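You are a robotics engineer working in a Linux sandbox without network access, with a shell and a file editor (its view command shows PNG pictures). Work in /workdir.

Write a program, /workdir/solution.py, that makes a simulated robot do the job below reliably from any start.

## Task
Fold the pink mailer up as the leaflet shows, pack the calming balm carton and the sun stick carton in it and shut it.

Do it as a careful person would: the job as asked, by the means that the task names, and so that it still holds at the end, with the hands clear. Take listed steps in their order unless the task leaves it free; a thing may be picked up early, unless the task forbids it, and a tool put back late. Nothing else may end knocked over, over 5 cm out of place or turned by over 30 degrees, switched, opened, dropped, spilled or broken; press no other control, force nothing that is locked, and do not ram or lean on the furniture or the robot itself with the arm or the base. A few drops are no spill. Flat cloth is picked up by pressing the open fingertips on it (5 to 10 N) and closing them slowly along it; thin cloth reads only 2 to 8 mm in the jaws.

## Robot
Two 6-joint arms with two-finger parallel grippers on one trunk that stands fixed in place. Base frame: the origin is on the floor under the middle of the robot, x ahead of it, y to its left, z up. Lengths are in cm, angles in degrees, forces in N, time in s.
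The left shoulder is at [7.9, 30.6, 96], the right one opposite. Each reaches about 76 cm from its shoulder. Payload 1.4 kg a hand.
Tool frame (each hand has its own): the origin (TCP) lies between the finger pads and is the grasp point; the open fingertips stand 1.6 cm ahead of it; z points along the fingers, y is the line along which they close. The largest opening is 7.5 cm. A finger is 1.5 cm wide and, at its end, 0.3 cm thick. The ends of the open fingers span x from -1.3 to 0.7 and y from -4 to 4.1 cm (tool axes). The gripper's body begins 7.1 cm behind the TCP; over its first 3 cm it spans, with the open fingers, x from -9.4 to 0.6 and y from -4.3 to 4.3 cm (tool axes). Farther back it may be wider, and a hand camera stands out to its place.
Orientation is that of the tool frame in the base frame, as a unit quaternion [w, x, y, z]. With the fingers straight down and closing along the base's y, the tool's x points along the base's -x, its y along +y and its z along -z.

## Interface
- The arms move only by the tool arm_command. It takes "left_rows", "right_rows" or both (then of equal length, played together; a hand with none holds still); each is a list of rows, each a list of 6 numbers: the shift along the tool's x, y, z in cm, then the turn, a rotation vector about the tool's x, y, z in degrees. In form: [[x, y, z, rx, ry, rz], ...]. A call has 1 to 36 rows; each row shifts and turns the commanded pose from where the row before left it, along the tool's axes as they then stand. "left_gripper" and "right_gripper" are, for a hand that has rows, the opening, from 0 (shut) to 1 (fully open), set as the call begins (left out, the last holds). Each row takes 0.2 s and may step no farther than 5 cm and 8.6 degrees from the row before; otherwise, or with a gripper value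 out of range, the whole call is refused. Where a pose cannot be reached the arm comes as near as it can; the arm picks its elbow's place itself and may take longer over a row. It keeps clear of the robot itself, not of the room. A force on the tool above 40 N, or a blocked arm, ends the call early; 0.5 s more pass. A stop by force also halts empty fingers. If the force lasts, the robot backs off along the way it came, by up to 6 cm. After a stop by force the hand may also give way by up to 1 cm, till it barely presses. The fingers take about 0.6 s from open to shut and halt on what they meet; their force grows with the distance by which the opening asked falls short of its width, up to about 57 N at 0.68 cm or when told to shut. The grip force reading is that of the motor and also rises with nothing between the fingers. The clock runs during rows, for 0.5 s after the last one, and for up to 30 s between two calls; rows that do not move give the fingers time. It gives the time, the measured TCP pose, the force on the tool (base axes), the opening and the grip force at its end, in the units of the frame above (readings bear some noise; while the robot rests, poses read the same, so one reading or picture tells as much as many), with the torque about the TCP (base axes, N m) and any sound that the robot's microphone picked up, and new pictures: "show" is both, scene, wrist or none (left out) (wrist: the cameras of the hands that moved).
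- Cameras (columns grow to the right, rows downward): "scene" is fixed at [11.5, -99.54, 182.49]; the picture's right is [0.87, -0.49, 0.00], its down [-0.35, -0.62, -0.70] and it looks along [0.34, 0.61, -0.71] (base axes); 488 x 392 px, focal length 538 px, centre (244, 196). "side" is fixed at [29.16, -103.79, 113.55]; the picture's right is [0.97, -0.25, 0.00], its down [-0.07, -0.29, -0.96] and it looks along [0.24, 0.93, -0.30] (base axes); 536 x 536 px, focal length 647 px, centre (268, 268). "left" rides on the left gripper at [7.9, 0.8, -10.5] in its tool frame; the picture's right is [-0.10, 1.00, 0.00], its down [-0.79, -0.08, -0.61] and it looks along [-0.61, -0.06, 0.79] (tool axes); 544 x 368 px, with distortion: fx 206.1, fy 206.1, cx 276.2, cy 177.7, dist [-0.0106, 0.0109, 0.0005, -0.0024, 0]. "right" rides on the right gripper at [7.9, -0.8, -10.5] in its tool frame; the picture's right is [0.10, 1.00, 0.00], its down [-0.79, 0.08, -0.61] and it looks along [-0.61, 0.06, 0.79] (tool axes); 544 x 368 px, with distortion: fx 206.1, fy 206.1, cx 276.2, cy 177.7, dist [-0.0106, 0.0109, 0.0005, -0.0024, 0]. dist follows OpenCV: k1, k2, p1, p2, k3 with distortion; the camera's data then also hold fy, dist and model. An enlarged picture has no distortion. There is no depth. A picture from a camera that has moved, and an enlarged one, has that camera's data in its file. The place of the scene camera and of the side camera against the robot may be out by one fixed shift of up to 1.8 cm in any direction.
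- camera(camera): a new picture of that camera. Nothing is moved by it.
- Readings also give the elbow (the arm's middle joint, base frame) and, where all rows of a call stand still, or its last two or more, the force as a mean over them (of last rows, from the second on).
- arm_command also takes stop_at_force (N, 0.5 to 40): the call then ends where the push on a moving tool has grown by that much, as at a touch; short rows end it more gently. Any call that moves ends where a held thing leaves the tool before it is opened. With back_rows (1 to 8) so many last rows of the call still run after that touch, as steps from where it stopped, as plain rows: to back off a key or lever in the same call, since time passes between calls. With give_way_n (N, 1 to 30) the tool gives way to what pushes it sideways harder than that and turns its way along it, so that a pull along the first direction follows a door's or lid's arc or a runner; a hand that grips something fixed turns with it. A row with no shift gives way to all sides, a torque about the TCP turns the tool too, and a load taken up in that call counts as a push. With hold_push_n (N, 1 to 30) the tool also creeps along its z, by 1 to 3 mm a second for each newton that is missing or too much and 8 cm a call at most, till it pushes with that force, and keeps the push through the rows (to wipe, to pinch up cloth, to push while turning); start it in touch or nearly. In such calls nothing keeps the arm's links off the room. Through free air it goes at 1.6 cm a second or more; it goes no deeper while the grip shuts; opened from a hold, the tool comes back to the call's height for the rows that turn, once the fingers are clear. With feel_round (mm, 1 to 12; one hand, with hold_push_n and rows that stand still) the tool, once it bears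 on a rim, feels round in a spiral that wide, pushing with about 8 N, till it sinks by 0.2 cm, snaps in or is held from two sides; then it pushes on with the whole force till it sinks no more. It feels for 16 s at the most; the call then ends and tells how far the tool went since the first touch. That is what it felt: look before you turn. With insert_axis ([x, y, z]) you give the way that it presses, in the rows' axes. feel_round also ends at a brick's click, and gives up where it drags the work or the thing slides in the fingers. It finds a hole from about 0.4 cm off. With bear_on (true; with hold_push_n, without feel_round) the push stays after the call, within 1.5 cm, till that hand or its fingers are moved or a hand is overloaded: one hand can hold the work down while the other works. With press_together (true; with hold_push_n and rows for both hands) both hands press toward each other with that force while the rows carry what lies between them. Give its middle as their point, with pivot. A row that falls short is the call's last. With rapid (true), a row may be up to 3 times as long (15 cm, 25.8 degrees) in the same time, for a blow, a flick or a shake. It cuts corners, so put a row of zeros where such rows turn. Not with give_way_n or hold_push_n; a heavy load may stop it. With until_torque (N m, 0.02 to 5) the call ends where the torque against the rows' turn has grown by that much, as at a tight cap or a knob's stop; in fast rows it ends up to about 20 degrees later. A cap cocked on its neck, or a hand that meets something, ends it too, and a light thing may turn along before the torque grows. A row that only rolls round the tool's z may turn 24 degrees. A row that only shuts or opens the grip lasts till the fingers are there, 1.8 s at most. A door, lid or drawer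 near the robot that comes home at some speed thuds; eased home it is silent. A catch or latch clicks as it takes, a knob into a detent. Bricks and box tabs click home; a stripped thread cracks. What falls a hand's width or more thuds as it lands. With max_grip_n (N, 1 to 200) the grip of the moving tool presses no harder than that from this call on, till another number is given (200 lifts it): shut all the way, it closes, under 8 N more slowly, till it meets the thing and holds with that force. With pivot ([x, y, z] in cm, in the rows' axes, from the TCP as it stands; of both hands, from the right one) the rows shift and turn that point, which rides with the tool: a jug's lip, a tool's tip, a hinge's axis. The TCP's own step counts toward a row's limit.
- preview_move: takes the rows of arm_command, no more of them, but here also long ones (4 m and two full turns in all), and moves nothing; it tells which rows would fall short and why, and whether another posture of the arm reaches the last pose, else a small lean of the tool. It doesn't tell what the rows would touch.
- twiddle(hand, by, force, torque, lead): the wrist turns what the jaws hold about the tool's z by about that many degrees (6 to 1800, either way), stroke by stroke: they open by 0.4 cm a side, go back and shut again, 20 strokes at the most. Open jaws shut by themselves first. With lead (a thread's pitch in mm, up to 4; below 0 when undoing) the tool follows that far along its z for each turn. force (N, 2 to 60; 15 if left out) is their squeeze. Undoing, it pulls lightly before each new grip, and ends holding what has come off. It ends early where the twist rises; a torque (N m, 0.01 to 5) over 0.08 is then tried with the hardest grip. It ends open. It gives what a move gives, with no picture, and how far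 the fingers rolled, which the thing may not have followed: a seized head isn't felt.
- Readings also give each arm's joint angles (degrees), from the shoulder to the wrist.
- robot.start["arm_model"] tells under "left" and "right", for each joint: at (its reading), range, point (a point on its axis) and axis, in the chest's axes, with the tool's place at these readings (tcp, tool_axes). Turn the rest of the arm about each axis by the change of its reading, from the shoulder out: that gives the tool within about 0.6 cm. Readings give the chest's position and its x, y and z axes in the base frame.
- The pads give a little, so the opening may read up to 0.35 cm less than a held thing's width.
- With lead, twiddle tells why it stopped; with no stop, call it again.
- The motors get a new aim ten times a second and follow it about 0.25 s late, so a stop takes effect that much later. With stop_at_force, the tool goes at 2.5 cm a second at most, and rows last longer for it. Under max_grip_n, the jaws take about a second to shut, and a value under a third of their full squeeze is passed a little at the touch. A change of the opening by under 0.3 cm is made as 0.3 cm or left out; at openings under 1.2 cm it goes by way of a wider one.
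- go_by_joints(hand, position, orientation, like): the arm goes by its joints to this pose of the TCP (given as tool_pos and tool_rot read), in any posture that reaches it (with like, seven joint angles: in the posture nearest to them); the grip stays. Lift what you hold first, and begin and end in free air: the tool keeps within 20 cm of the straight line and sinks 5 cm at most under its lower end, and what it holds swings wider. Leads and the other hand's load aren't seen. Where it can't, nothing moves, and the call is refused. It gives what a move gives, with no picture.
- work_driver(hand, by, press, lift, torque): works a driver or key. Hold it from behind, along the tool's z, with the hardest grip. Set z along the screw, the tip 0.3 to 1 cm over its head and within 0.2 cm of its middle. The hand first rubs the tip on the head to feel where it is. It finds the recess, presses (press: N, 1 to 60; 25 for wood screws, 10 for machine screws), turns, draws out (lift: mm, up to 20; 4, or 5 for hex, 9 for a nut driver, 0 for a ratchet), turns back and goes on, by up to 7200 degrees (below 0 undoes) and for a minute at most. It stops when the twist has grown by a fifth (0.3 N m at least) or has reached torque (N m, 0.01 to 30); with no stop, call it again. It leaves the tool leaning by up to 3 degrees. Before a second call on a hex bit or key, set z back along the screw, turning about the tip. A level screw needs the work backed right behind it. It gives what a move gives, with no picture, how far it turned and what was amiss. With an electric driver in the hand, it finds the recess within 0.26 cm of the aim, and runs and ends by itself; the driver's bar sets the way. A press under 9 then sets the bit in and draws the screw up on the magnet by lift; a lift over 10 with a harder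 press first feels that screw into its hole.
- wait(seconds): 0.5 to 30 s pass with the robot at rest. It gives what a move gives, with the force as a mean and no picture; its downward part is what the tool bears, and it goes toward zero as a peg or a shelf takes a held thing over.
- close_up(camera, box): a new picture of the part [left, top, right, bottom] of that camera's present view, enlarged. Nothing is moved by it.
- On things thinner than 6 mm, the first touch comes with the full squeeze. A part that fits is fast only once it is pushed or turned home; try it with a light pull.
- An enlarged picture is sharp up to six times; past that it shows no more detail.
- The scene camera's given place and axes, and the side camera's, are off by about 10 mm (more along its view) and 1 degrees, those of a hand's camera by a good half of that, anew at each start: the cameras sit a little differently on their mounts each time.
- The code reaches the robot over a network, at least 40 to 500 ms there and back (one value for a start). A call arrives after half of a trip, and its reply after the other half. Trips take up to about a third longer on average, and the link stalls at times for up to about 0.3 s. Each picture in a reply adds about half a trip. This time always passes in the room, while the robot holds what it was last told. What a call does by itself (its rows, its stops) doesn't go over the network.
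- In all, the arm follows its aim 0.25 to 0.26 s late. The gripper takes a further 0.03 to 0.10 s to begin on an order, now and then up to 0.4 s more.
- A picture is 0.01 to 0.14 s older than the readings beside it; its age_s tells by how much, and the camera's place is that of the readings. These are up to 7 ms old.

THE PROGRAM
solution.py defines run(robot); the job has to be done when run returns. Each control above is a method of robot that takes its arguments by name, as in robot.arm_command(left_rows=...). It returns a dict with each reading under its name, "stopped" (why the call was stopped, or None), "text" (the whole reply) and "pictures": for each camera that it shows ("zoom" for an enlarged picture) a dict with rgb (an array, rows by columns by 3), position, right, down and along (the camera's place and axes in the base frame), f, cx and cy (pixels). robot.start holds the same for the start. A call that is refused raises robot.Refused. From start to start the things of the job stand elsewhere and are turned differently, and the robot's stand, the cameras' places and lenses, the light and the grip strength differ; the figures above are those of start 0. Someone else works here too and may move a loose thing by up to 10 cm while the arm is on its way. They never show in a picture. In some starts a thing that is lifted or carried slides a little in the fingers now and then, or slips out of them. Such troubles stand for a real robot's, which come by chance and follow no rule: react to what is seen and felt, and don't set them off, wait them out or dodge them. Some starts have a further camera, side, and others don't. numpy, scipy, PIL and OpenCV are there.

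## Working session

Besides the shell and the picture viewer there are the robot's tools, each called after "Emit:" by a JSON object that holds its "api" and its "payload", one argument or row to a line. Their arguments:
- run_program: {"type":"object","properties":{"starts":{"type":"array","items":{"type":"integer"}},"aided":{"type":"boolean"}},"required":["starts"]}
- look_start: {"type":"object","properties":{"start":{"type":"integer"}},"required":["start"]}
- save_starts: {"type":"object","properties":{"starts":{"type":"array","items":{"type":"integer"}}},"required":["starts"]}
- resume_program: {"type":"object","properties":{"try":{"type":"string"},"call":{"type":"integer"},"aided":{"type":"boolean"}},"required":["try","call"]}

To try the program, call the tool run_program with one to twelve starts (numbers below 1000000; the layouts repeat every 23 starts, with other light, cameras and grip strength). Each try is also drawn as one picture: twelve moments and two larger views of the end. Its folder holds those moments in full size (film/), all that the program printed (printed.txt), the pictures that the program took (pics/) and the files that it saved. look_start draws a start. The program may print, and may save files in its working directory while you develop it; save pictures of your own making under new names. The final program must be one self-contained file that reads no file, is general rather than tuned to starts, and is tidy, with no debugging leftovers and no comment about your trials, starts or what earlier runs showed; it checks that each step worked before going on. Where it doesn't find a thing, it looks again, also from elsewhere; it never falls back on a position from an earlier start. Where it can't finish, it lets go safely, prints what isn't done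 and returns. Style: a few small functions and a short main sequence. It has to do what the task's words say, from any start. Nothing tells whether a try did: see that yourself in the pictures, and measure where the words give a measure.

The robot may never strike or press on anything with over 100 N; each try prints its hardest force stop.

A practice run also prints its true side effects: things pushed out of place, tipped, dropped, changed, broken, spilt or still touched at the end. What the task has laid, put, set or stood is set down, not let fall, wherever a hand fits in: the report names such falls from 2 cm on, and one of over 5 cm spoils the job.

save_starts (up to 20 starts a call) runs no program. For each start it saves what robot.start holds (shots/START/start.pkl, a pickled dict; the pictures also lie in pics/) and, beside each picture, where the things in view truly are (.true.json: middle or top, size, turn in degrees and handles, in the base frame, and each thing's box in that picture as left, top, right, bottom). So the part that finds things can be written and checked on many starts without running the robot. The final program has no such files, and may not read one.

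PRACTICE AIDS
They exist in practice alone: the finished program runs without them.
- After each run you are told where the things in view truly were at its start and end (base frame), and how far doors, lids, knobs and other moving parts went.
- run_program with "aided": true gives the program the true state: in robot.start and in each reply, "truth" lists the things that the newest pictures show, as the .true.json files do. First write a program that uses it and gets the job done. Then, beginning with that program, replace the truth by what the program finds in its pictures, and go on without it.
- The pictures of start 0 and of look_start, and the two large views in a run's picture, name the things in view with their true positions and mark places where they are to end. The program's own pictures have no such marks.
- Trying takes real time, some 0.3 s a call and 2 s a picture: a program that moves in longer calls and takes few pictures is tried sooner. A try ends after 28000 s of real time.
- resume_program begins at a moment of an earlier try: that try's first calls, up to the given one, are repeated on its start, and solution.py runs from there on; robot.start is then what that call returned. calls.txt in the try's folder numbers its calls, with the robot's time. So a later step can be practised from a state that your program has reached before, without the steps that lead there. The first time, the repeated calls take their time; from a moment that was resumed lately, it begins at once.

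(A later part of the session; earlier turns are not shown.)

```bash
cd /workdir && cat dev/head.py dev/vis.py
```

```text
import itertools
import re

import cv2
import numpy as np
from numpy.linalg import norm
from scipy.optimize import least_squares
from scipy.spatial.transform import Rotation

A = np.array
TABLE = 74.
UP = A([0, 0, 1.])


def sin(a):
    return np.sin(np.radians(a))


def cos(a):
    return np.cos(np.radians(a))


def rv(vector):
    """Rotation matrix of a rotation vector in degrees."""
    return Rotation.from_rotvec(np.radians(vector)).as_matrix()


def vr(matrix):
    return np.degrees(Rotation.from_matrix(matrix).as_rotvec())


def Rz(a):
    return rv([0, 0, a])


def heading(axes):
    return np.degrees(np.arctan2(axes[1, 0], axes[0, 0]))


def angle_about(axis, a, b):
    return np.degrees(np.arctan2(np.cross(a, b) @ axis, a @ b))


def wrap(a, period=360):
    return (a + period / 2) % period - period / 2


class Trouble(Exception):
    """A step that did not work."""


# ---------------------------------------------------------------- the blank
# Mailer frame: origin on the table under the base's middle, x to its right, y toward the lid.
HALF = 0.15                                             # half the board's thickness


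def both_halves(half):
    return half + [(-x, y) for x, y in half[::-1]]


def blank_panels():
    """name: (parent, a point on the crease, direction away from it, outline as it lies flat)"""
    panels = {
        'base': (None, (0, 0), (0, 1), both_halves([(8.83, -5.65), (8.83, 5.65)])),
        'front': ('base', (0, -5.65), (0, -1), both_halves(
            [(8.48, -5.65), (8.48, -11.85), (1.05, -11.85), (.85, -11.25), (.35, -10.85)])),
        'back': ('base', (0, 5.65), (0, 1), both_halves([(8.48, 5.65), (8.48, 11.95)])),
        'lid': ('back', (0, 11.95), (0, 1), both_halves([(7.72, 11.95), (7.72, 22.91)])),
        'tuck': ('lid', (0, 22.91), (0, 1), both_halves(
            [(7.2, 22.91), (7.2, 26.25), (6.9, 27.4), (6.05, 28.25), (4.9, 28.55)]))}
    ear = [(8.48, 6), (13.35, 6), (13.7, 6.35), (13.7, 10.2), (11.15, 11.6), (8.48, 11.75)]
    tab = [(21.85, 1.8), (22.15, 1.95), (22.15, 4.05), (21.85, 4.2), (21.85, 5.13), (15.82, 5.42)]
    for side, s in (('right ', 1), ('left ', -1)):
        for name, parent, x, outline in (
                ('wing', 'lid', 7.72, [(7.72, 12.25), (9.2, 12.65), (10.2, 13.3), (11.3, 14.4),
                                       (13.05, 16.9), (13.05, 20.4), (7.72, 22.25)]),
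                ('back ear', 'back', 8.48, ear),
                ('front ear', 'front', 8.48, [(x, -y) for x, y in ear]),
                ('outer', 'base', 8.83, [(8.83, -5.83), (15.13, -5.83), (15.13, 5.83), (8.83, 5.83)]),
                ('top', side + 'outer', 15.13, [(15.13, -5.42), (15.82, -5.42), (15.82, 5.42), (15.13, 5.42)]),
                ('inner', side + 'top', 15.82, tab + [(x, -y) for x, y in tab[::-1]])):
            panels[side + name] = (parent, (s * x, 0), (s, 0), [(s * u, v) for u, v in outline])
    return panels


PANELS = blank_panels()
NAMES = list(PANELS)
SLOTS = [[(s * 7.92, e * 1.8), (s * 8.4, e * 1.8), (s * 8.4, e * 4.17), (s * 7.92, e * 4.17)]
         for s in (1, -1) for e in (1, -1)]


def panel_at(xy, chart=[]):
    """Index of the panel at these points of the flat blank, -1 beside it."""
    if not chart:
        chart.append(np.full((1200, 1200), -1, np.int16))
        for i, outline in [*enumerate(p[3] for p in PANELS.values()), *((-1, s) for s in SLOTS)]:
            cv2.fillPoly(chart[0], [np.int32(np.round((A(outline) + 30) * 20))], i)
    cell = np.clip(np.round((xy + 30) * 20), 0, 1199).astype(int)
    return chart[0][cell[..., 1], cell[..., 0]]


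def rim_points():
    """Points along all outlines: place, outward direction, panel, panel beyond it (or -1)."""
    found = []
    for i, outline in [*enumerate(p[3] for p in PANELS.values()), *((0, s) for s in SLOTS)]:
        for a, b in zip(A(outline), np.roll(outline, -1, 0)):
            length = norm(b - a)
            out = A([b[1] - a[1], a[0] - b[0]]) / length
            for t in (np.arange(round(length / .5)) + .5) / max(round(length / .5), 1):
                p = a + t * (b - a)
                out = out if panel_at(p - .1 * out) == i else -out
                found.append([*p, *out, i, panel_at(p + .1 * out)])
    found = A(found)
    return found[:, :2], found[:, 2:4], found[:, 4].astype(int), found[:, 5].astype(int)


def face_points():
    """Points spread over all panels, a little off the rim, and their panels."""
    grid = np.mgrid[-21:21.1:1.4, -11.2:28:1.4].reshape(2, -1).T
    inside = np.min([panel_at(grid + d) for d in ((0, 0), (.4, .4), (.4, -.4), (-.4, .4), (-.4, -.4))], 0) >= 0
    return grid[inside], panel_at(grid[inside])


RIM, RIM_OUT, RIM_OF, RIM_NEXT = rim_points()
FACE, FACE_OF = face_points()


def carries(a, b):
    return b is not None and (a == b or carries(a, PANELS[b][0]))


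CARRIES = {a: A([carries(a, b) for b in NAMES]) for a in NAMES}


class Mailer:
    """Pose of the base and angle of each crease."""

    def __init__(self, origin, axes, angles=()):
        self.origin, self.axes = A(origin, float), A(axes)
        self.angles = {**dict.fromkeys(NAMES, 0.), **dict(angles)}

    def bent(self, angles=()):
        return Mailer(self.origin, self.axes, {**self.angles, **dict(angles)})

    def frames(self):
        """Per panel: the rotation and shift that take its flat mid-plane into the room."""
        turn, shift = [self.axes], [self.origin + HALF * self.axes[:, 2]]
        for name in NAMES[1:]:
            parent, at, (u, v), _ = PANELS[name]
            k, at, c, s = NAMES.index(parent), A([*at, 0]), cos(self.angles[name]), sin(self.angles[name])
            bend = A([[v * v + c * u * u, 0, -s * u], [0, u * u + c * v * v, -s * v], [s * u, s * v, c]])
            turn.append(turn[k] @ bend)
            shift.append(shift[k] + turn[k] @ (at - bend @ at))
        return A(turn), A(shift)

    def faces(self):
        turn, shift = self.frames()
        return np.einsum('nij,nj->ni', turn[FACE_OF][:, :, :2], FACE) + shift[FACE_OF]


# ---------------------------------------------------------------- pictures
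class View:
    """A picture without distortion, with its camera and its colour classes."""

    def __init__(self, picture):
        rgb, self.f, self.c = picture['rgb'], picture['f'], A([picture['cx'], picture['cy']])
        self.eye = A(picture['position'], float)
        self.axes = A([picture['right'], picture['down'], picture['along']])
        if picture.get('dist') is not None:
            lens = A([[self.f, 0, self.c[0]], [0, picture['fy'], self.c[1]], [0, 0, 1]])
            ideal = A([[self.f, 0, self.c[0]], [0, self.f, self.c[1]], [0, 0, 1]])
            rgb = cv2.undistort(rgb, lens, A(picture['dist']), None, ideal)
        self.rgb = cv2.GaussianBlur(rgb.astype(np.float32), (0, 0), .7)
        r, g, b = np.log(self.rgb + 8).transpose(2, 0, 1)
        self.red, self.blue, self.bright = r - g, b - g, self.rgb.max(2)
        self.known = cv2.dilate(np.uint8(self.bright > 55), np.ones((5, 5)))
        self.known = cv2.erode(self.known, np.ones((9, 9)), borderValue=0).astype(np.float32)
        ramp = lambda v, a, b: np.clip((v - a) / (b - a), 0, 1)
        self.pink = ramp(self.red, .12, .22) * ramp(self.blue, -.3, -.08) * ramp(self.bright, 45, 70)
        self.vote = np.float32(self.bright > 55) * (2 * self.pink - 1)
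        self.colour = np.dstack([.6 * r, 1.5 * self.red, 1.5 * self.blue])

    def project(self, points):
        q = (points - self.eye) @ self.axes.T
        return self.c + self.f * q[..., :2] / np.maximum(q[..., 2:], .5)

    def on_level(self, px, z):
        ray = np.append((px - self.c) / self.f, 1) @ self.axes
        return self.eye + ray * (z - self.eye[2]) / min(ray[2], -1e-3)

    def sample(self, layer, px):
        px = px.astype(np.float32)
        return cv2.remap(layer, px[..., 0], px[..., 1], cv2.INTER_LINEAR)


def visible_rim(view, mailer):
    """The mailer's edges that the camera can see: points, pixels, outward pixel directions, panels."""
    turn, shift = mailer.frames()
    eye = np.einsum('kij,ki->kj', turn, view.eye - shift)
    face = np.sign(eye[:, 2])
    pts = np.einsum('nij,nj->ni', turn[RIM_OF][:, :, :2], RIM) + shift[RIM_OF]
    out = np.einsum('nij,nj->ni', turn[RIM_OF][:, :, :2], RIM_OUT)
    up = turn[RIM_OF][:, :, 2] * face[RIM_OF, None]
    along, ray, cut = np.cross(up, out), pts - view.eye, RIM_NEXT < 0
    across = np.cross(ray, along)
    across *= np.sign((across * out).sum(1, keepdims=True)) / norm(across, axis=1, keepdims=True)
    pts = pts + HALF * np.where(cut[:, None], up, across)
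    keep = cut | ((face[RIM_OF] != face[RIM_NEXT]) & (face[RIM_OF] < 0))
    keep &= (np.abs((up * ray).sum(1)) > .12 * norm(ray, axis=1)) & (ray @ view.axes[2] > 2)
    pts, along, across, of, nxt = pts[keep], along[keep], across[keep], RIM_OF[keep], RIM_NEXT[keep]
    local = np.einsum('kij,nki->nkj', turn, pts[:, None] - shift)
    t = (eye[:, 2] - HALF * face) / (eye[:, 2] - local[..., 2] + 1e-9)
    hit = panel_at(eye[:, :2] + np.clip(t, 0, 1)[..., None] * (local[..., :2] - eye[:, :2]))
    own = (of[:, None] == np.arange(len(NAMES))) | (nxt[:, None] == np.arange(len(NAMES)))
    hidden = ((t > 0) & (t < .99) & (hit == np.arange(len(NAMES))) & ~own).any(1)
    px = view.project(pts)
    normal = (view.project(pts + .1 * along) - px) @ A([[0, 1], [-1, 0]])
    normal *= np.sign((normal * (view.project(pts + .1 * across) - px)).sum(1, keepdims=True))
    normal /= norm(normal, axis=1, keepdims=True) + 1e-9
    keep = ~hidden & (view.sample(view.known, px[None])[0] > .9)
    return pts[keep], px[keep], normal[keep], of[keep]


def edge_strength(view, px, normal, reach):
    """How much each offset along the normals looks like the end of a pink face."""
    line = px[:, None] + np.arange(-reach - 2, reach + 3)[:, None] * normal[:, None]
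    colour, pink, known = (view.sample(v, line) for v in (view.colour, view.pink, view.known))
    step = norm(colour[:, 3:-1] - colour[:, 1:-3], axis=2) + .5 * (pink[:, 1:-3] - pink[:, 3:-1])
    return np.clip(step, 0, None) * pink[:, :-4] * known[:, 2:-2]


def fit(view, guess, free=(), reaches=(14, 9, 6, 4, 2, 2), doubt=(1.5, 4.)):
    """Draws the model onto the picture's edges; gives it and the share of its rim that was found."""
    m, moved = guess.bent(), np.zeros(6 + len(free))
    prior = 1 / A([doubt[0]] * 3 + [np.radians(doubt[1])] * 3 + [np.radians(12)] * len(free)) ** 2
    for reach in np.repeat(reaches, 2):
        pts, px, normal, of = visible_rim(view, m)
        if len(pts) < 20:
            return guess, 0.
        offsets = np.arange(-reach - 1, reach + 2)
        strength = edge_strength(view, px, normal, reach + 1)
        best = 1 + (strength * np.exp(-.5 * (offsets / reach) ** 2))[:, 1:-1].argmax(1)
        lo, top, hi = (strength[np.arange(len(pts)), best + k] for k in (-1, 0, 1))
        miss = offsets[best] + np.clip(.5 * (hi - lo) / np.maximum(2 * top - lo - hi, 1e-3), -.5, .5)
        q = (pts - view.eye) @ view.axes.T
        grad = np.c_[normal, -(normal * q[:, :2]).sum(1) / q[:, 2]] * (view.f / q[:, 2:]) @ view.axes
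        columns = [grad, np.cross(pts - m.origin, grad)]
        turn, shift = m.frames()
        for name in free:
            k, (_, at, (u, v), _) = NAMES.index(name), PANELS[name]
            lever = np.cross(pts - shift[k] - turn[k] @ [*at, 0], grad)
            columns.append((lever @ (turn[k] @ [v, -u, 0]) * CARRIES[name][of])[:, None])
        J, step = np.hstack(columns), np.zeros(len(moved))
        for _ in range(4):
            w = np.clip(top / .5, 0, 1) ** 2 / (1 + ((miss - J @ step) / (.3 + reach / 4)) ** 2) ** 2 / 4
            step = np.linalg.solve(J.T * w @ J + np.diag(prior), J.T * w @ miss - prior * moved)
        moved += step
        m = Mailer(m.origin + step[:3], rv(np.degrees(step[3:6])) @ m.axes, m.angles)
        for name, d in zip(free, np.degrees(step[6:])):
            m.angles[name] += d
    return m, np.mean((top > .15) & (np.abs(miss) < 1.3))


def search(view, mailer, spread, turns):
    """The mailer shifted and turned on the table to where it covers the most pink."""
    shifts = np.mgrid[-spread:spread + 1:2, -spread:spread + 1:2, :1].reshape(3, -1).T
    shape = mailer.faces() - mailer.origin
    votes = A([view.sample(view.vote, view.project(mailer.origin + shifts[:, None] + shape @ Rz(a).T)).sum(1)
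               for a in turns])
    fits = [fit(view, Mailer(mailer.origin + shifts[votes[i].argmax()], Rz(turns[i]) @ mailer.axes, mailer.angles),
                reaches=(20, 14, 9, 6, 4, 2, 2)) for i in np.argsort(-votes.max(1))[:4]]
    return max(fits, key=lambda found: found[1])


def measure(view, mailer, name, angles):
    """Which of these angles of a crease agrees best with the picture."""
    def agreement(angle):
        m = mailer.bent({name: angle})
        _, px, normal, _ = visible_rim(view, m)
        edges = np.minimum(edge_strength(view, px, normal, 1).max(1), .5) - .15 if len(px) else 0
        return np.sum(edges) + np.minimum(view.sample(view.vote, view.project(m.faces())[None]), 0).sum()
    return max(angles, key=agreement)


CARTONS = {'calming balm': A([4.2, 9., 1.9]), 'sun stick': A([3.6, 7.5, 1.9])}


def carton_pixels(view, name):
    """The clearest patch of this carton's colour: teal for the balm, orange for the sun stick."""
    mask = clear = view.red < -.35
    if name == 'sun stick':
        wood = (view.blue < -.3) & (view.red > .1) & (view.bright > 60)
        red, blue = (np.median(v[wood]) if wood.any() else 0 for v in (view.red, view.blue))
        mask, clear = (view.red > red + .2) & (view.blue < -.25), view.blue < blue - .15
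    mask = cv2.morphologyEx(np.uint8(mask & (view.bright > 40)), cv2.MORPH_OPEN, np.ones((2, 2)), anchor=(0, 0))
    count, patches = cv2.connectedComponents(cv2.dilate(mask, np.ones((5, 5))))
    sizes = np.bincount(patches[(mask > 0) & clear], minlength=count)
    return np.argwhere((patches == sizes.argmax()) & (mask > 0))[:, ::-1] if sizes.max() > 25 else None


def find_carton(view, name, floor=TABLE):
    """A carton's pose on a level floor, and by how much its outline misses the picture's."""
    pixels = carton_pixels(view, name)
    if pixels is None:
        return None, np.inf
    corners = (np.mgrid[:2, :2, :2].reshape(3, -1).T - [.5, .5, 0]) * CARTONS[name]
    ways = A([cos(np.arange(0, 360, 15)), sin(np.arange(0, 360, 15))])
    middle, extent = view.on_level(pixels.mean(0), floor + 1.3), (pixels @ ways).max(0)

    def miss(v):
        outline = (view.project([*v[:2], floor] + corners @ Rz(v[2]).T) @ ways).max(0)
        return (outline - extent) * norm(middle - view.eye) / view.f
    best = min((least_squares(miss, [*middle[:2], a], loss='soft_l1', f_scale=.2) for a in (0, 60, 120)),
               key=lambda result: result.cost)
    return Mailer([*best.x[:2], floor], Rz(best.x[2])), norm(best.fun) / 5


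def fingertips(view, expected):
    """Pixels of the tips of the open fingers, which stand dark against the table."""
    found = []
    for u, v in expected:
        cols, rows = np.meshgrid(np.arange(u - 40, u + 40, .25), np.arange(v - 40, v + 50, .25))
        patch = view.sample(view.bright, np.dstack([cols, rows]))
        dark, light = np.percentile(patch, [5, 70])
        _, blobs = cv2.connectedComponents(np.uint8(patch < .6 * dark + .4 * light))
        finger = blobs == np.bincount(blobs[-1], minlength=2)[1:].argmax() + 1
        if not finger.any() or finger[0].any():
            return None
        top = np.flatnonzero(finger.any(1))[0]
        found.append([cols[top:top + 16][finger[top:top + 16]].mean(), rows[top, 0]])
    return A(found)


def eye_from_tips(view, tips, pixels):
    """Where the camera must be to see these points at these pixels."""
    rays = np.c_[(pixels - view.c) / view.f, np.ones(len(tips))] @ view.axes
    across = [np.eye(3) - np.outer(r, r) / (r @ r) for r in rays]
    return np.linalg.solve(sum(across), sum(a @ t for a, t in zip(across, tips)))
```

```bash
cd /workdir && cat dev/arm.py dev/dbg.py dev/b.py
```

```text
# ---------------------------------------------------------------- the hands
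TIP = A([.05, 0, 1.85])                                 # end of the shut fingers, tool axes
CAMERA = A([10.3, 0, -11.4])                            # outer edge of the hand's camera, tool axes
OPEN = 7.5
DOWN = A([[0, -1, 0], [-1, 0, 0], [0, 0, -1.]])         # fingers down, camera toward the robot
STIFFNESS = (75, 75, 75, 10, 10, 10)                    # N m / rad, from the shoulder to the wrist
ROOM = Mailer([0, 0, TABLE], Rz(-90))                   # x to the robot's right, y ahead


class Cell:
    """The robot, its last readings and what is known of the mailer."""

    def __init__(self, robot):
        self.robot, self.reading, self.mailer, self.clicks = robot, robot.start, None, 0
        self.hands = self.left, self.right = Hand(self, 'left'), Hand(self, 'right')

    def frame(self):
        """The mailer's axes, turned by quarters till y points away from the robot."""
        quarters = round(wrap(-90 - heading(self.mailer.axes)) / 90)
        return Mailer(self.mailer.origin, self.mailer.axes @ Rz(90 * quarters))

    def bend(self, angles):
        self.mailer = self.mailer.bent(angles)

    def move(self, ways, grip=None, step=3., turn=7., misses=6, **options):
        """Takes hands through equally long lists of poses; poses just out of reach are passed by."""
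        ways = fill_in(ways, step, turn)
        if grip is not None:
            options.update({hand.name + '_gripper': grip / OPEN for hand in ways})
        while any(ways.values()):
            rows = {hand.name + '_rows': hand.rows(way[:36]) for hand, way in ways.items()}
            self.reading = self.robot.arm_command(**rows, **options)
            self.clicks += ''.join(re.findall('heard.*', self.reading['text'])).count('click')
            short = re.search(r'out of reach.*?row (\d+)', self.reading['text'])
            if short or self.reading['stopped']:
                for hand in ways:
                    hand.aim = hand.read()
                misses -= 1
                if not short or not misses:
                    raise Trouble(self.reading['stopped'] or 'a pose is out of reach')
            ways = {hand: way[int(short[1]) if short else 36:] for hand, way in ways.items()}
            ways = fill_in(ways, step, turn)


def fill_in(ways, step, turn):
    """The same ways in steps no longer than these, the hands keeping time with each other."""
    filled, last = {hand: [] for hand in ways}, [hand.aim for hand in ways]
    for goals in zip(*ways.values()):
        legs = [(q - p, vr(R.T @ S)) for (p, R), (q, S) in zip(last, goals)]
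        count = int(max(max(norm(shift) / step, norm(twist) / turn) for shift, twist in legs)) + 1
        for hand, (p, R), (shift, twist) in zip(ways, last, legs):
            filled[hand] += [(p + t * shift, R @ rv(t * twist)) for t in np.arange(1, count + 1) / count]
        last = goals
    return filled


class Hand:
    """Places are given for the right hand; the left hand mirrors them."""

    def __init__(self, cell, name):
        self.cell, self.name, self.side = cell, name, 1 if name == 'right' else -1
        self.aim = self.read()
        self.mount, self.skew, self.lift = np.zeros(3), np.eye(3), 0.     # errors of camera and readings
        self.verticals = []                                               # as read and as seen, tool axes

    @property
    def other(self):
        return self.cell.left if self.side > 0 else self.cell.right

    def read(self):
        w, *xyz = self.cell.reading[self.name + '_tool_rot']
        return A(self.cell.reading[self.name + '_tool_pos'], float), Rotation.from_quat([*xyz, w]).as_matrix()

    def width(self):
        return self.cell.reading[self.name + '_grip_width']

    def force(self):
        return A(self.cell.reading[self.name + '_ft_force'])

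    def true(self):
        """The tool's pose, corrected by what the camera has shown."""
        p, R = self.read()
        return p + R @ TIP + self.lift * UP - R @ self.skew @ TIP, R @ self.skew

    def where(self, point=TIP):
        (p, R), frame = self.true(), self.cell.frame()
        return (p + R @ (A(point) * [1, self.side, 1]) - frame.origin) @ frame.axes * [self.side, 1, 1]

    def joints(self, p, R):
        """A point on each joint's axis and its direction, with the tool at this pose."""
        hub = A([6, -30 * self.side, 96.])
        wrist = p - R @ [4.4, 0, 16.6]
        out = (wrist - hub) * [1, 1, 0] / norm((wrist - hub)[:2])
        across = np.cross(UP, out)
        link = R[:, 2] - across * (across @ R[:, 2])
        link /= norm(link)
        shoulder, forearm_end = hub + 2 * out, wrist - 7.4 * link
        span = forearm_end - shoulder
        bend = np.arccos(np.clip((span @ span + 26.4 ** 2 - 25.2 ** 2) / (2 * 26.4 * norm(span)), -1, 1))
        elbow = shoulder + 26.4 * rv(-np.degrees(bend) * across) @ span / norm(span)
        return [(hub, UP), (shoulder, across), (elbow, across), (forearm_end, across),
                (wrist, np.cross(across, link)), (wrist, R[:, 2])]

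    def slack(self, p, R):
        """How far a pose lies within the arm's reach, its joints' ranges and the room before the robot."""
        _, (shoulder, across), (elbow, _), (forearm_end, _), (wrist, bend_axis), _ = self.joints(p, R)
        flex = angle_about(across, forearm_end - elbow, wrist - forearm_end) - 13.76
        roll, camera = angle_about(R[:, 2], bend_axis, R[:, 0]), p + R @ CAMERA
        return min(51.6 - norm(forearm_end - shoulder), (88 - abs(flex)) / 4, (118 - abs(roll)) / 4,
                   max(camera[0] - 22, camera[2] - 92))

    def pose(self, x, y, z, lean=0, pitch=0, spin=0, point=TIP, push=(0, 0, 0), frame=None):
        """The aim that puts a point of the fingers at this place, pushing there with this force.
        The hand leans to its own side by lean and toward the robot by pitch."""
        frame = frame or self.cell.frame()
        axes, point = frame.axes * [self.side, 1, 1], A(point) * [1, self.side, 1]
        R = axes @ rv([pitch, 0, 0]) @ rv([0, lean, 0]) @ Rz(spin) @ DOWN * [1, self.side, 1]
        tip = frame.origin + axes @ [x, y, z] - self.lift * UP + R @ (TIP - point)
        R = R @ self.skew.T
        shift, twist = np.zeros(3), np.zeros(3)
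        for (on, axis), k in zip(self.joints(tip - R @ TIP, R), STIFFNESS):
            give = axis @ np.cross(tip + R @ (point - TIP) - on, axes @ push) / 100 / k
            shift, twist = shift + give * np.cross(axis, tip - on), twist + give * axis
        R = rv(np.degrees(twist)) @ R
        return tip + shift - R @ TIP, R

    def above(self, height):
        p, R = self.read()
        return p + height * UP, R

    def rows(self, way):
        starts, self.aim = [self.aim, *way], way[-1]
        return [[float(v) for v in (*R.T @ (q - p), *vr(R.T @ S))] for (p, R), (q, S) in zip(starts, way)]

    def move(self, *way, **options):
        self.cell.move({self: way}, **options)

    def press(self, pose, force):
        """Pushes down till this force is felt; pose gives the aim for a push."""
        push = felt = 0
        for _ in range(8):
            push += np.clip((force - felt) / 1.8, -6, 6)
            self.move(pose((0, 0, -push)), step=.7)
            felt = self.force()[2]
            if abs(felt - force) < 3:
                break
        if VERB[0] or abs(felt - force) > 3: print('   press', round(push), round(felt))  #D

    def trace(self, way, limit, tries=2):
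        """Goes through places (arguments of pose, and a grip), making up for what the soft arm lags.
        Ends where the push grows beyond the limit, and tells how many places it has passed."""
        lead = np.zeros(3)
        for passed, (at, facing, point, push, grip) in enumerate(way):
            for _ in range(tries):
                self.move(self.pose(*(at + lead), *facing, point, push), step=1.5, grip=grip)
                if norm(self.force()) > limit:
                    return passed
                lag = at - self.where(point) + .08 * A(push)
                lead += .7 * lag
                lead *= 3.5 / max(norm(lead), 3.5)
                if norm(lag) < .5:
                    break
            traced(self, passed, way, lead)  #D
        return len(way)

    def view(self):
        """A picture from the hand's camera, with the camera where it truly is."""
        view = View(self.cell.robot.camera(camera=self.name)['pictures'][self.name])
        (p, R), (q, S) = self.read(), self.true()
        view.eye = q + S @ R.T @ (view.eye + self.mount @ view.axes - p)
        view.axes = view.axes @ R @ S.T
        return view

    def mount_error(self):
        """The camera's true place on the hand follows from where it sees the open fingertips."""
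        view, (p, R), half = self.view(), self.true(), self.width() / 2 + .15
        tips = p + A([[.65, -half, 1.6], [.65, half, 1.6]]) @ R.T
        pixels = fingertips(view, view.project(tips))
        return np.zeros(3) if pixels is None else view.axes @ (eye_from_tips(view, tips, pixels) - view.eye)

    def adopt(self, seen):
        """Takes the mailer as seen; any tilt or height of it is an error of this hand's readings."""
        (p, R), read = self.true(), self.read()[1]
        self.verticals.append((read.T @ UP, R.T @ seen.axes[:, 2]))
        pairs = A([*zip(np.eye(3), np.eye(3)), *self.verticals[-40:]])
        weights = [.02] * 3 + [1] * (len(pairs) - 4) + [300]
        self.skew = Rotation.align_vectors(pairs[:, 0], pairs[:, 1], weights)[0].as_matrix()
        tip, level = p + R @ TIP, read @ self.skew @ R.T
        origin = tip + level @ (seen.origin - tip)
        self.lift += TABLE - origin[2]
        self.cell.mailer = Mailer([*origin[:2], TABLE], Rz(heading(level @ seen.axes)), seen.angles)

    def look(self, *free, view=None):
        """Sees where the mailer lies now, and how these creases stand."""
        view = view or self.view()
        seen, found = fit(view, self.cell.mailer, free, doubt=(1., 2.))
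        if found < .6:
            elsewhere = search(view, self.cell.mailer, 12, np.arange(-24, 25, 8))
            seen, found = elsewhere if elsewhere[1] > max(found + .1, .6) else (seen, found)
        looked(self, view, seen, found)  #D
        if found < .4:
            raise Trouble('the mailer is not to be seen')
        self.adopt(seen)

    def gauge(self, ranges):
        """The angles of creases, each of which may be anywhere in its range."""
        view = self.view()
        seen = fit(view, self.cell.mailer, doubt=(1., 2.))[0]
        for name, (low, high) in 2 * list(ranges.items()):
            seen = seen.bent({name: measure(view, seen, name, np.arange(low, high + 1, 3.))})
        self.cell.bend(seen.angles)
        self.look(*ranges, view=view)
        gauged(self, ranges)  #D
        return self.cell.mailer.angles

import pickle,sys,traceback
np.set_printoptions(precision=1, suppress=True, linewidth=200)
LOG=[]; SEEN={}; SNAPS={}; COUNT={}; VERB=[0]; RESUME=None; STOP=None; BASE=0
SH={'front wall':'F','back wall':'B','lid':'L','tuck flap':'T'}
ORDER='F B L T lG rG lFE rFE lBE rBE lO lW lI rO rW rI'.split()
LONG={'F':'front','B':'back','L':'lid','T':'tuck'}
for s,n in(('l','left '),('r','right ')): LONG.update({s+k:n+v for k,v in dict(G='wing',FE='front ear',BE='back ear',O='outer',W='top',I='inner').items()})
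SHORT={v:k for k,v in LONG.items()}
def short(n):
    n=n[12:]
    if n in SH: return SH[n]
    s,r=n.split(' ',1); return s[0]+{'front ear':'FE','back ear':'BE','outer wall':'O','wall top':'W','inner wall':'I','lid wing':'G'}[r]
def thing(r,n):
    t=[t for t in r.get('truth') or [] if t['name']==n]; return t[0] if t else None
def now(r): return {short(t['name']):t['now'] for t in r.get('truth') or [] if 'now' in t}
def state(r):
    d=now(r); m=thing(r,'pink mailer'); o=''
    if m:
        k=(*m['centre'][:2],m['yaw'],m.get('tilt') or 0)
        if np.abs(A(k)-SEEN.get('m',0)).max()>.45: o='M%.1f,%.1f y%.0f t%.0f '%k; SEEN['m']=k
    o+=' '.join('%s=%.0f'%(k,d[k]) for k in ORDER if k in d and abs(d[k]-SEEN.get(k,0))>1.5)
    SEEN.update({k:v for k,v in d.items() if abs(v-SEEN.get(k,0))>1.5}); return '# '+o if o else ''
class Spy:
    def __init__(s,r): s.r=r; s.start=r.start; s.Refused=r.Refused; s.n=BASE; s.pic=r.start; s.angles={LONG[k]:v for k,v in now(r.start).items()}
    def __getattr__(s,k):
        def f(**a):
            r=getattr(s.r,k)(**a); s.n+=1; t=r.get('text','')
            if r.get('pictures'): s.pic=r; s.angles.update({LONG[k]:v for k,v in now(r).items()})
            bad=[l[:5]+l[l.find('('):] for l in t.split('\n') if 'out of reach' in l]
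            if r.get('stopped') or bad: print('  !!',s.n,where_from(),(r.get('stopped') or '')[:100],bad)
            for l in t.split('\n'):
                if 'sound' in l or 'hear' in l or 'click' in l: print('  ~',s.n,l[:120])
            return r
        return f
def where_from():
    return [f.name for f in traceback.extract_stack() if f.name not in('f','where_from','move','look','looked','gauge','gauged','trace','traced','peek','view')][-1]
def log(h,tag,view,m): LOG.append((h.cell.robot.n,tag,h.name,{**h.cell.robot.pic,'text':''},view.eye,view.axes,m.origin,m.axes,dict(m.angles),dict(h.cell.robot.angles)))
def looked(h,view,seen,q):
    r=h.cell.robot; tag=where_from(); log(h,tag,view,seen); st=state(r.pic); t=thing(r.pic,'pink mailer')
    dev=(norm(seen.origin-h.cell.mailer.origin),np.degrees(np.arccos(min(seen.axes[2,2],1))))
    wrong=' '.join('%s~%.0f'%(SHORT[k],seen.angles[k]) for k in r.angles if abs(r.angles[k]-seen.angles[k])>9)
    if st or q<.65 or VERB[0] or dev[1]>2.5: print(r.n,tag,h.name[0],'q%.2f d%.1f,%.0f'%(q,*dev),wrong,st)
def gauged(h,names): print('   gauge',*['%s %.0f(%.0f)'%(SHORT[n],h.cell.mailer.angles[n],h.cell.robot.angles.get(n,999)) for n in names])
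def traced(h,i,way,lead):
    if VERB[0]>1 or (VERB[0] and i==len(way)-1): peek(h,'t%d'%i,way[i][2],'want %s lead %s'%(A(way[i][0]),lead))
def peek(h,tag='',point=TIP,more='',scene=False):
    c=h.cell; v=h.view(); g=c.mailer.bent(c.robot.angles); m,q=fit(v,g,doubt=(1.,2.)); p,R=h.true(); log(h,tag,v,m)
    k=c.mailer.axes.T@c.frame().axes; at=(p+R@(A(point)*[1,h.side,1])-m.origin)@m.axes@k*[h.side,1,1]
    print(c.robot.n,tag,h.name[0],at,more,'F',(h.force()@c.frame().axes*[h.side,1,1]).round().astype(int),state(c.robot.pic))
    if scene: c.robot.camera(camera=scene if isinstance(scene,str) else 'scene')
def allnow(c,tag=''):
    d={}
    for cam in ('scene','left','right'): d.update(now(c.robot.camera(camera=cam)))
    print(c.robot.n,tag,'t=%.0f'%c.reading['time'],' '.join('%s=%.0f'%(k,d[k]) for k in ORDER if k in d and abs(d[k])>1.5),state(c.robot.pic)[:22])
def dump(): pickle.dump(LOG,open('log.pkl','wb')); pickle.dump(SNAPS,open('snap.pkl','wb'))
class Halt(BaseException): pass
def checkpoint(c,step):
    """True: skip this step (it lies before the resume point)."""
    global RESUME
    COUNT[step.__name__]=k=COUNT.get(step.__name__,0)+1; key='%s.%d'%(step.__name__,k)
    if RESUME:
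        if key!=RESUME['key']: return True
        s=RESUME; RESUME=None; c.reading=s['reading']; c.mailer=s['mailer'] and Mailer(*s['mailer']); c.robot.angles=s['angles']; SEEN.update(s['seen'])
        for h in c.hands: h.__dict__.update(s[h.name])
    m=c.mailer; SNAPS[key]=dict(key=key,n=c.robot.n,reading={k:v for k,v in c.reading.items() if k.startswith(('left_','right_','time'))},mailer=m and (m.origin,m.axes,dict(m.angles)),angles=dict(c.robot.angles),seen=dict(SEEN),
        **{h.name:{k:(list(v) if isinstance(v,list) else v) for k,v in h.__dict__.items() if k!='cell'} for h in c.hands})
    print('==',key,c.robot.n,'t%.0f'%c.reading['time'])
    if key==STOP: raise Halt
def debugged(main):
    def run(robot):
        try: main(Spy(robot))
        except Halt: pass
        except Exception: print(*[(f.name,f.lineno) for f in traceback.extract_tb(sys.exc_info()[2])][2:],repr(sys.exc_info()[1])[:200])
        finally: dump()
    return run
def saw_carton(h,name,view,c,miss,lean,pitch):
    t=thing(h.cell.robot.pic,name+' carton'); log(h,'carton',view,h.cell.mailer)
    if not(t and c): return print(h.cell.robot.n,name,'miss',miss)
    e=(c.origin[:2]-t['centre'][:2],wrap(heading(c.axes)-t['yaw'],180))
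    if miss>.3 or abs(e[1])>4 or norm(e[0])>1 or VERB[0]: print(h.cell.robot.n,name[:3],'miss %.2f err'%miss,e[0],'%.0f'%e[1],(lean,pitch))
# python3 dev/b.py [final] [stop=key] [from=RUN/key] [verb=n] [extra=file]
import sys,glob,pickle,re
o=dict((a+'=').split('=')[:2] for a in sys.argv[1:]); rd=lambda f:open('/workdir/dev/%s.py'%f).read()
if 'final' in o:
    s=''.join(map(rd,('doc','head','vis','arm','steps'))); s=''.join(l for l in s.splitlines(True) if not l.rstrip().endswith('#D'))
else:
    s=''.join(map(rd,('head','vis','arm','dbg','steps')))+(rd(o['extra']) if 'extra' in o else '')+'\nrun=debugged(run); STOP=%r; VERB[0]=%s\n'%(o.get('stop'),o.get('verb',0))
    if 'from' in o:
        run,key,*new=o['from'].split('/'); d=glob.glob('/workdir/runs/%s*'%run)[0]; snap=pickle.load(open(d+'/snap.pkl','rb'))[key]; snap['key']=(new or [key])[0]
        s+='RESUME=pickle.loads(%r); BASE=RESUME["n"]\n'%pickle.dumps(snap); print('resume',d.split('/')[-1],snap['n'])
open('/workdir/solution.py','w').write(s); exec(s,{}); print(s.count('\n'),'lines')
```

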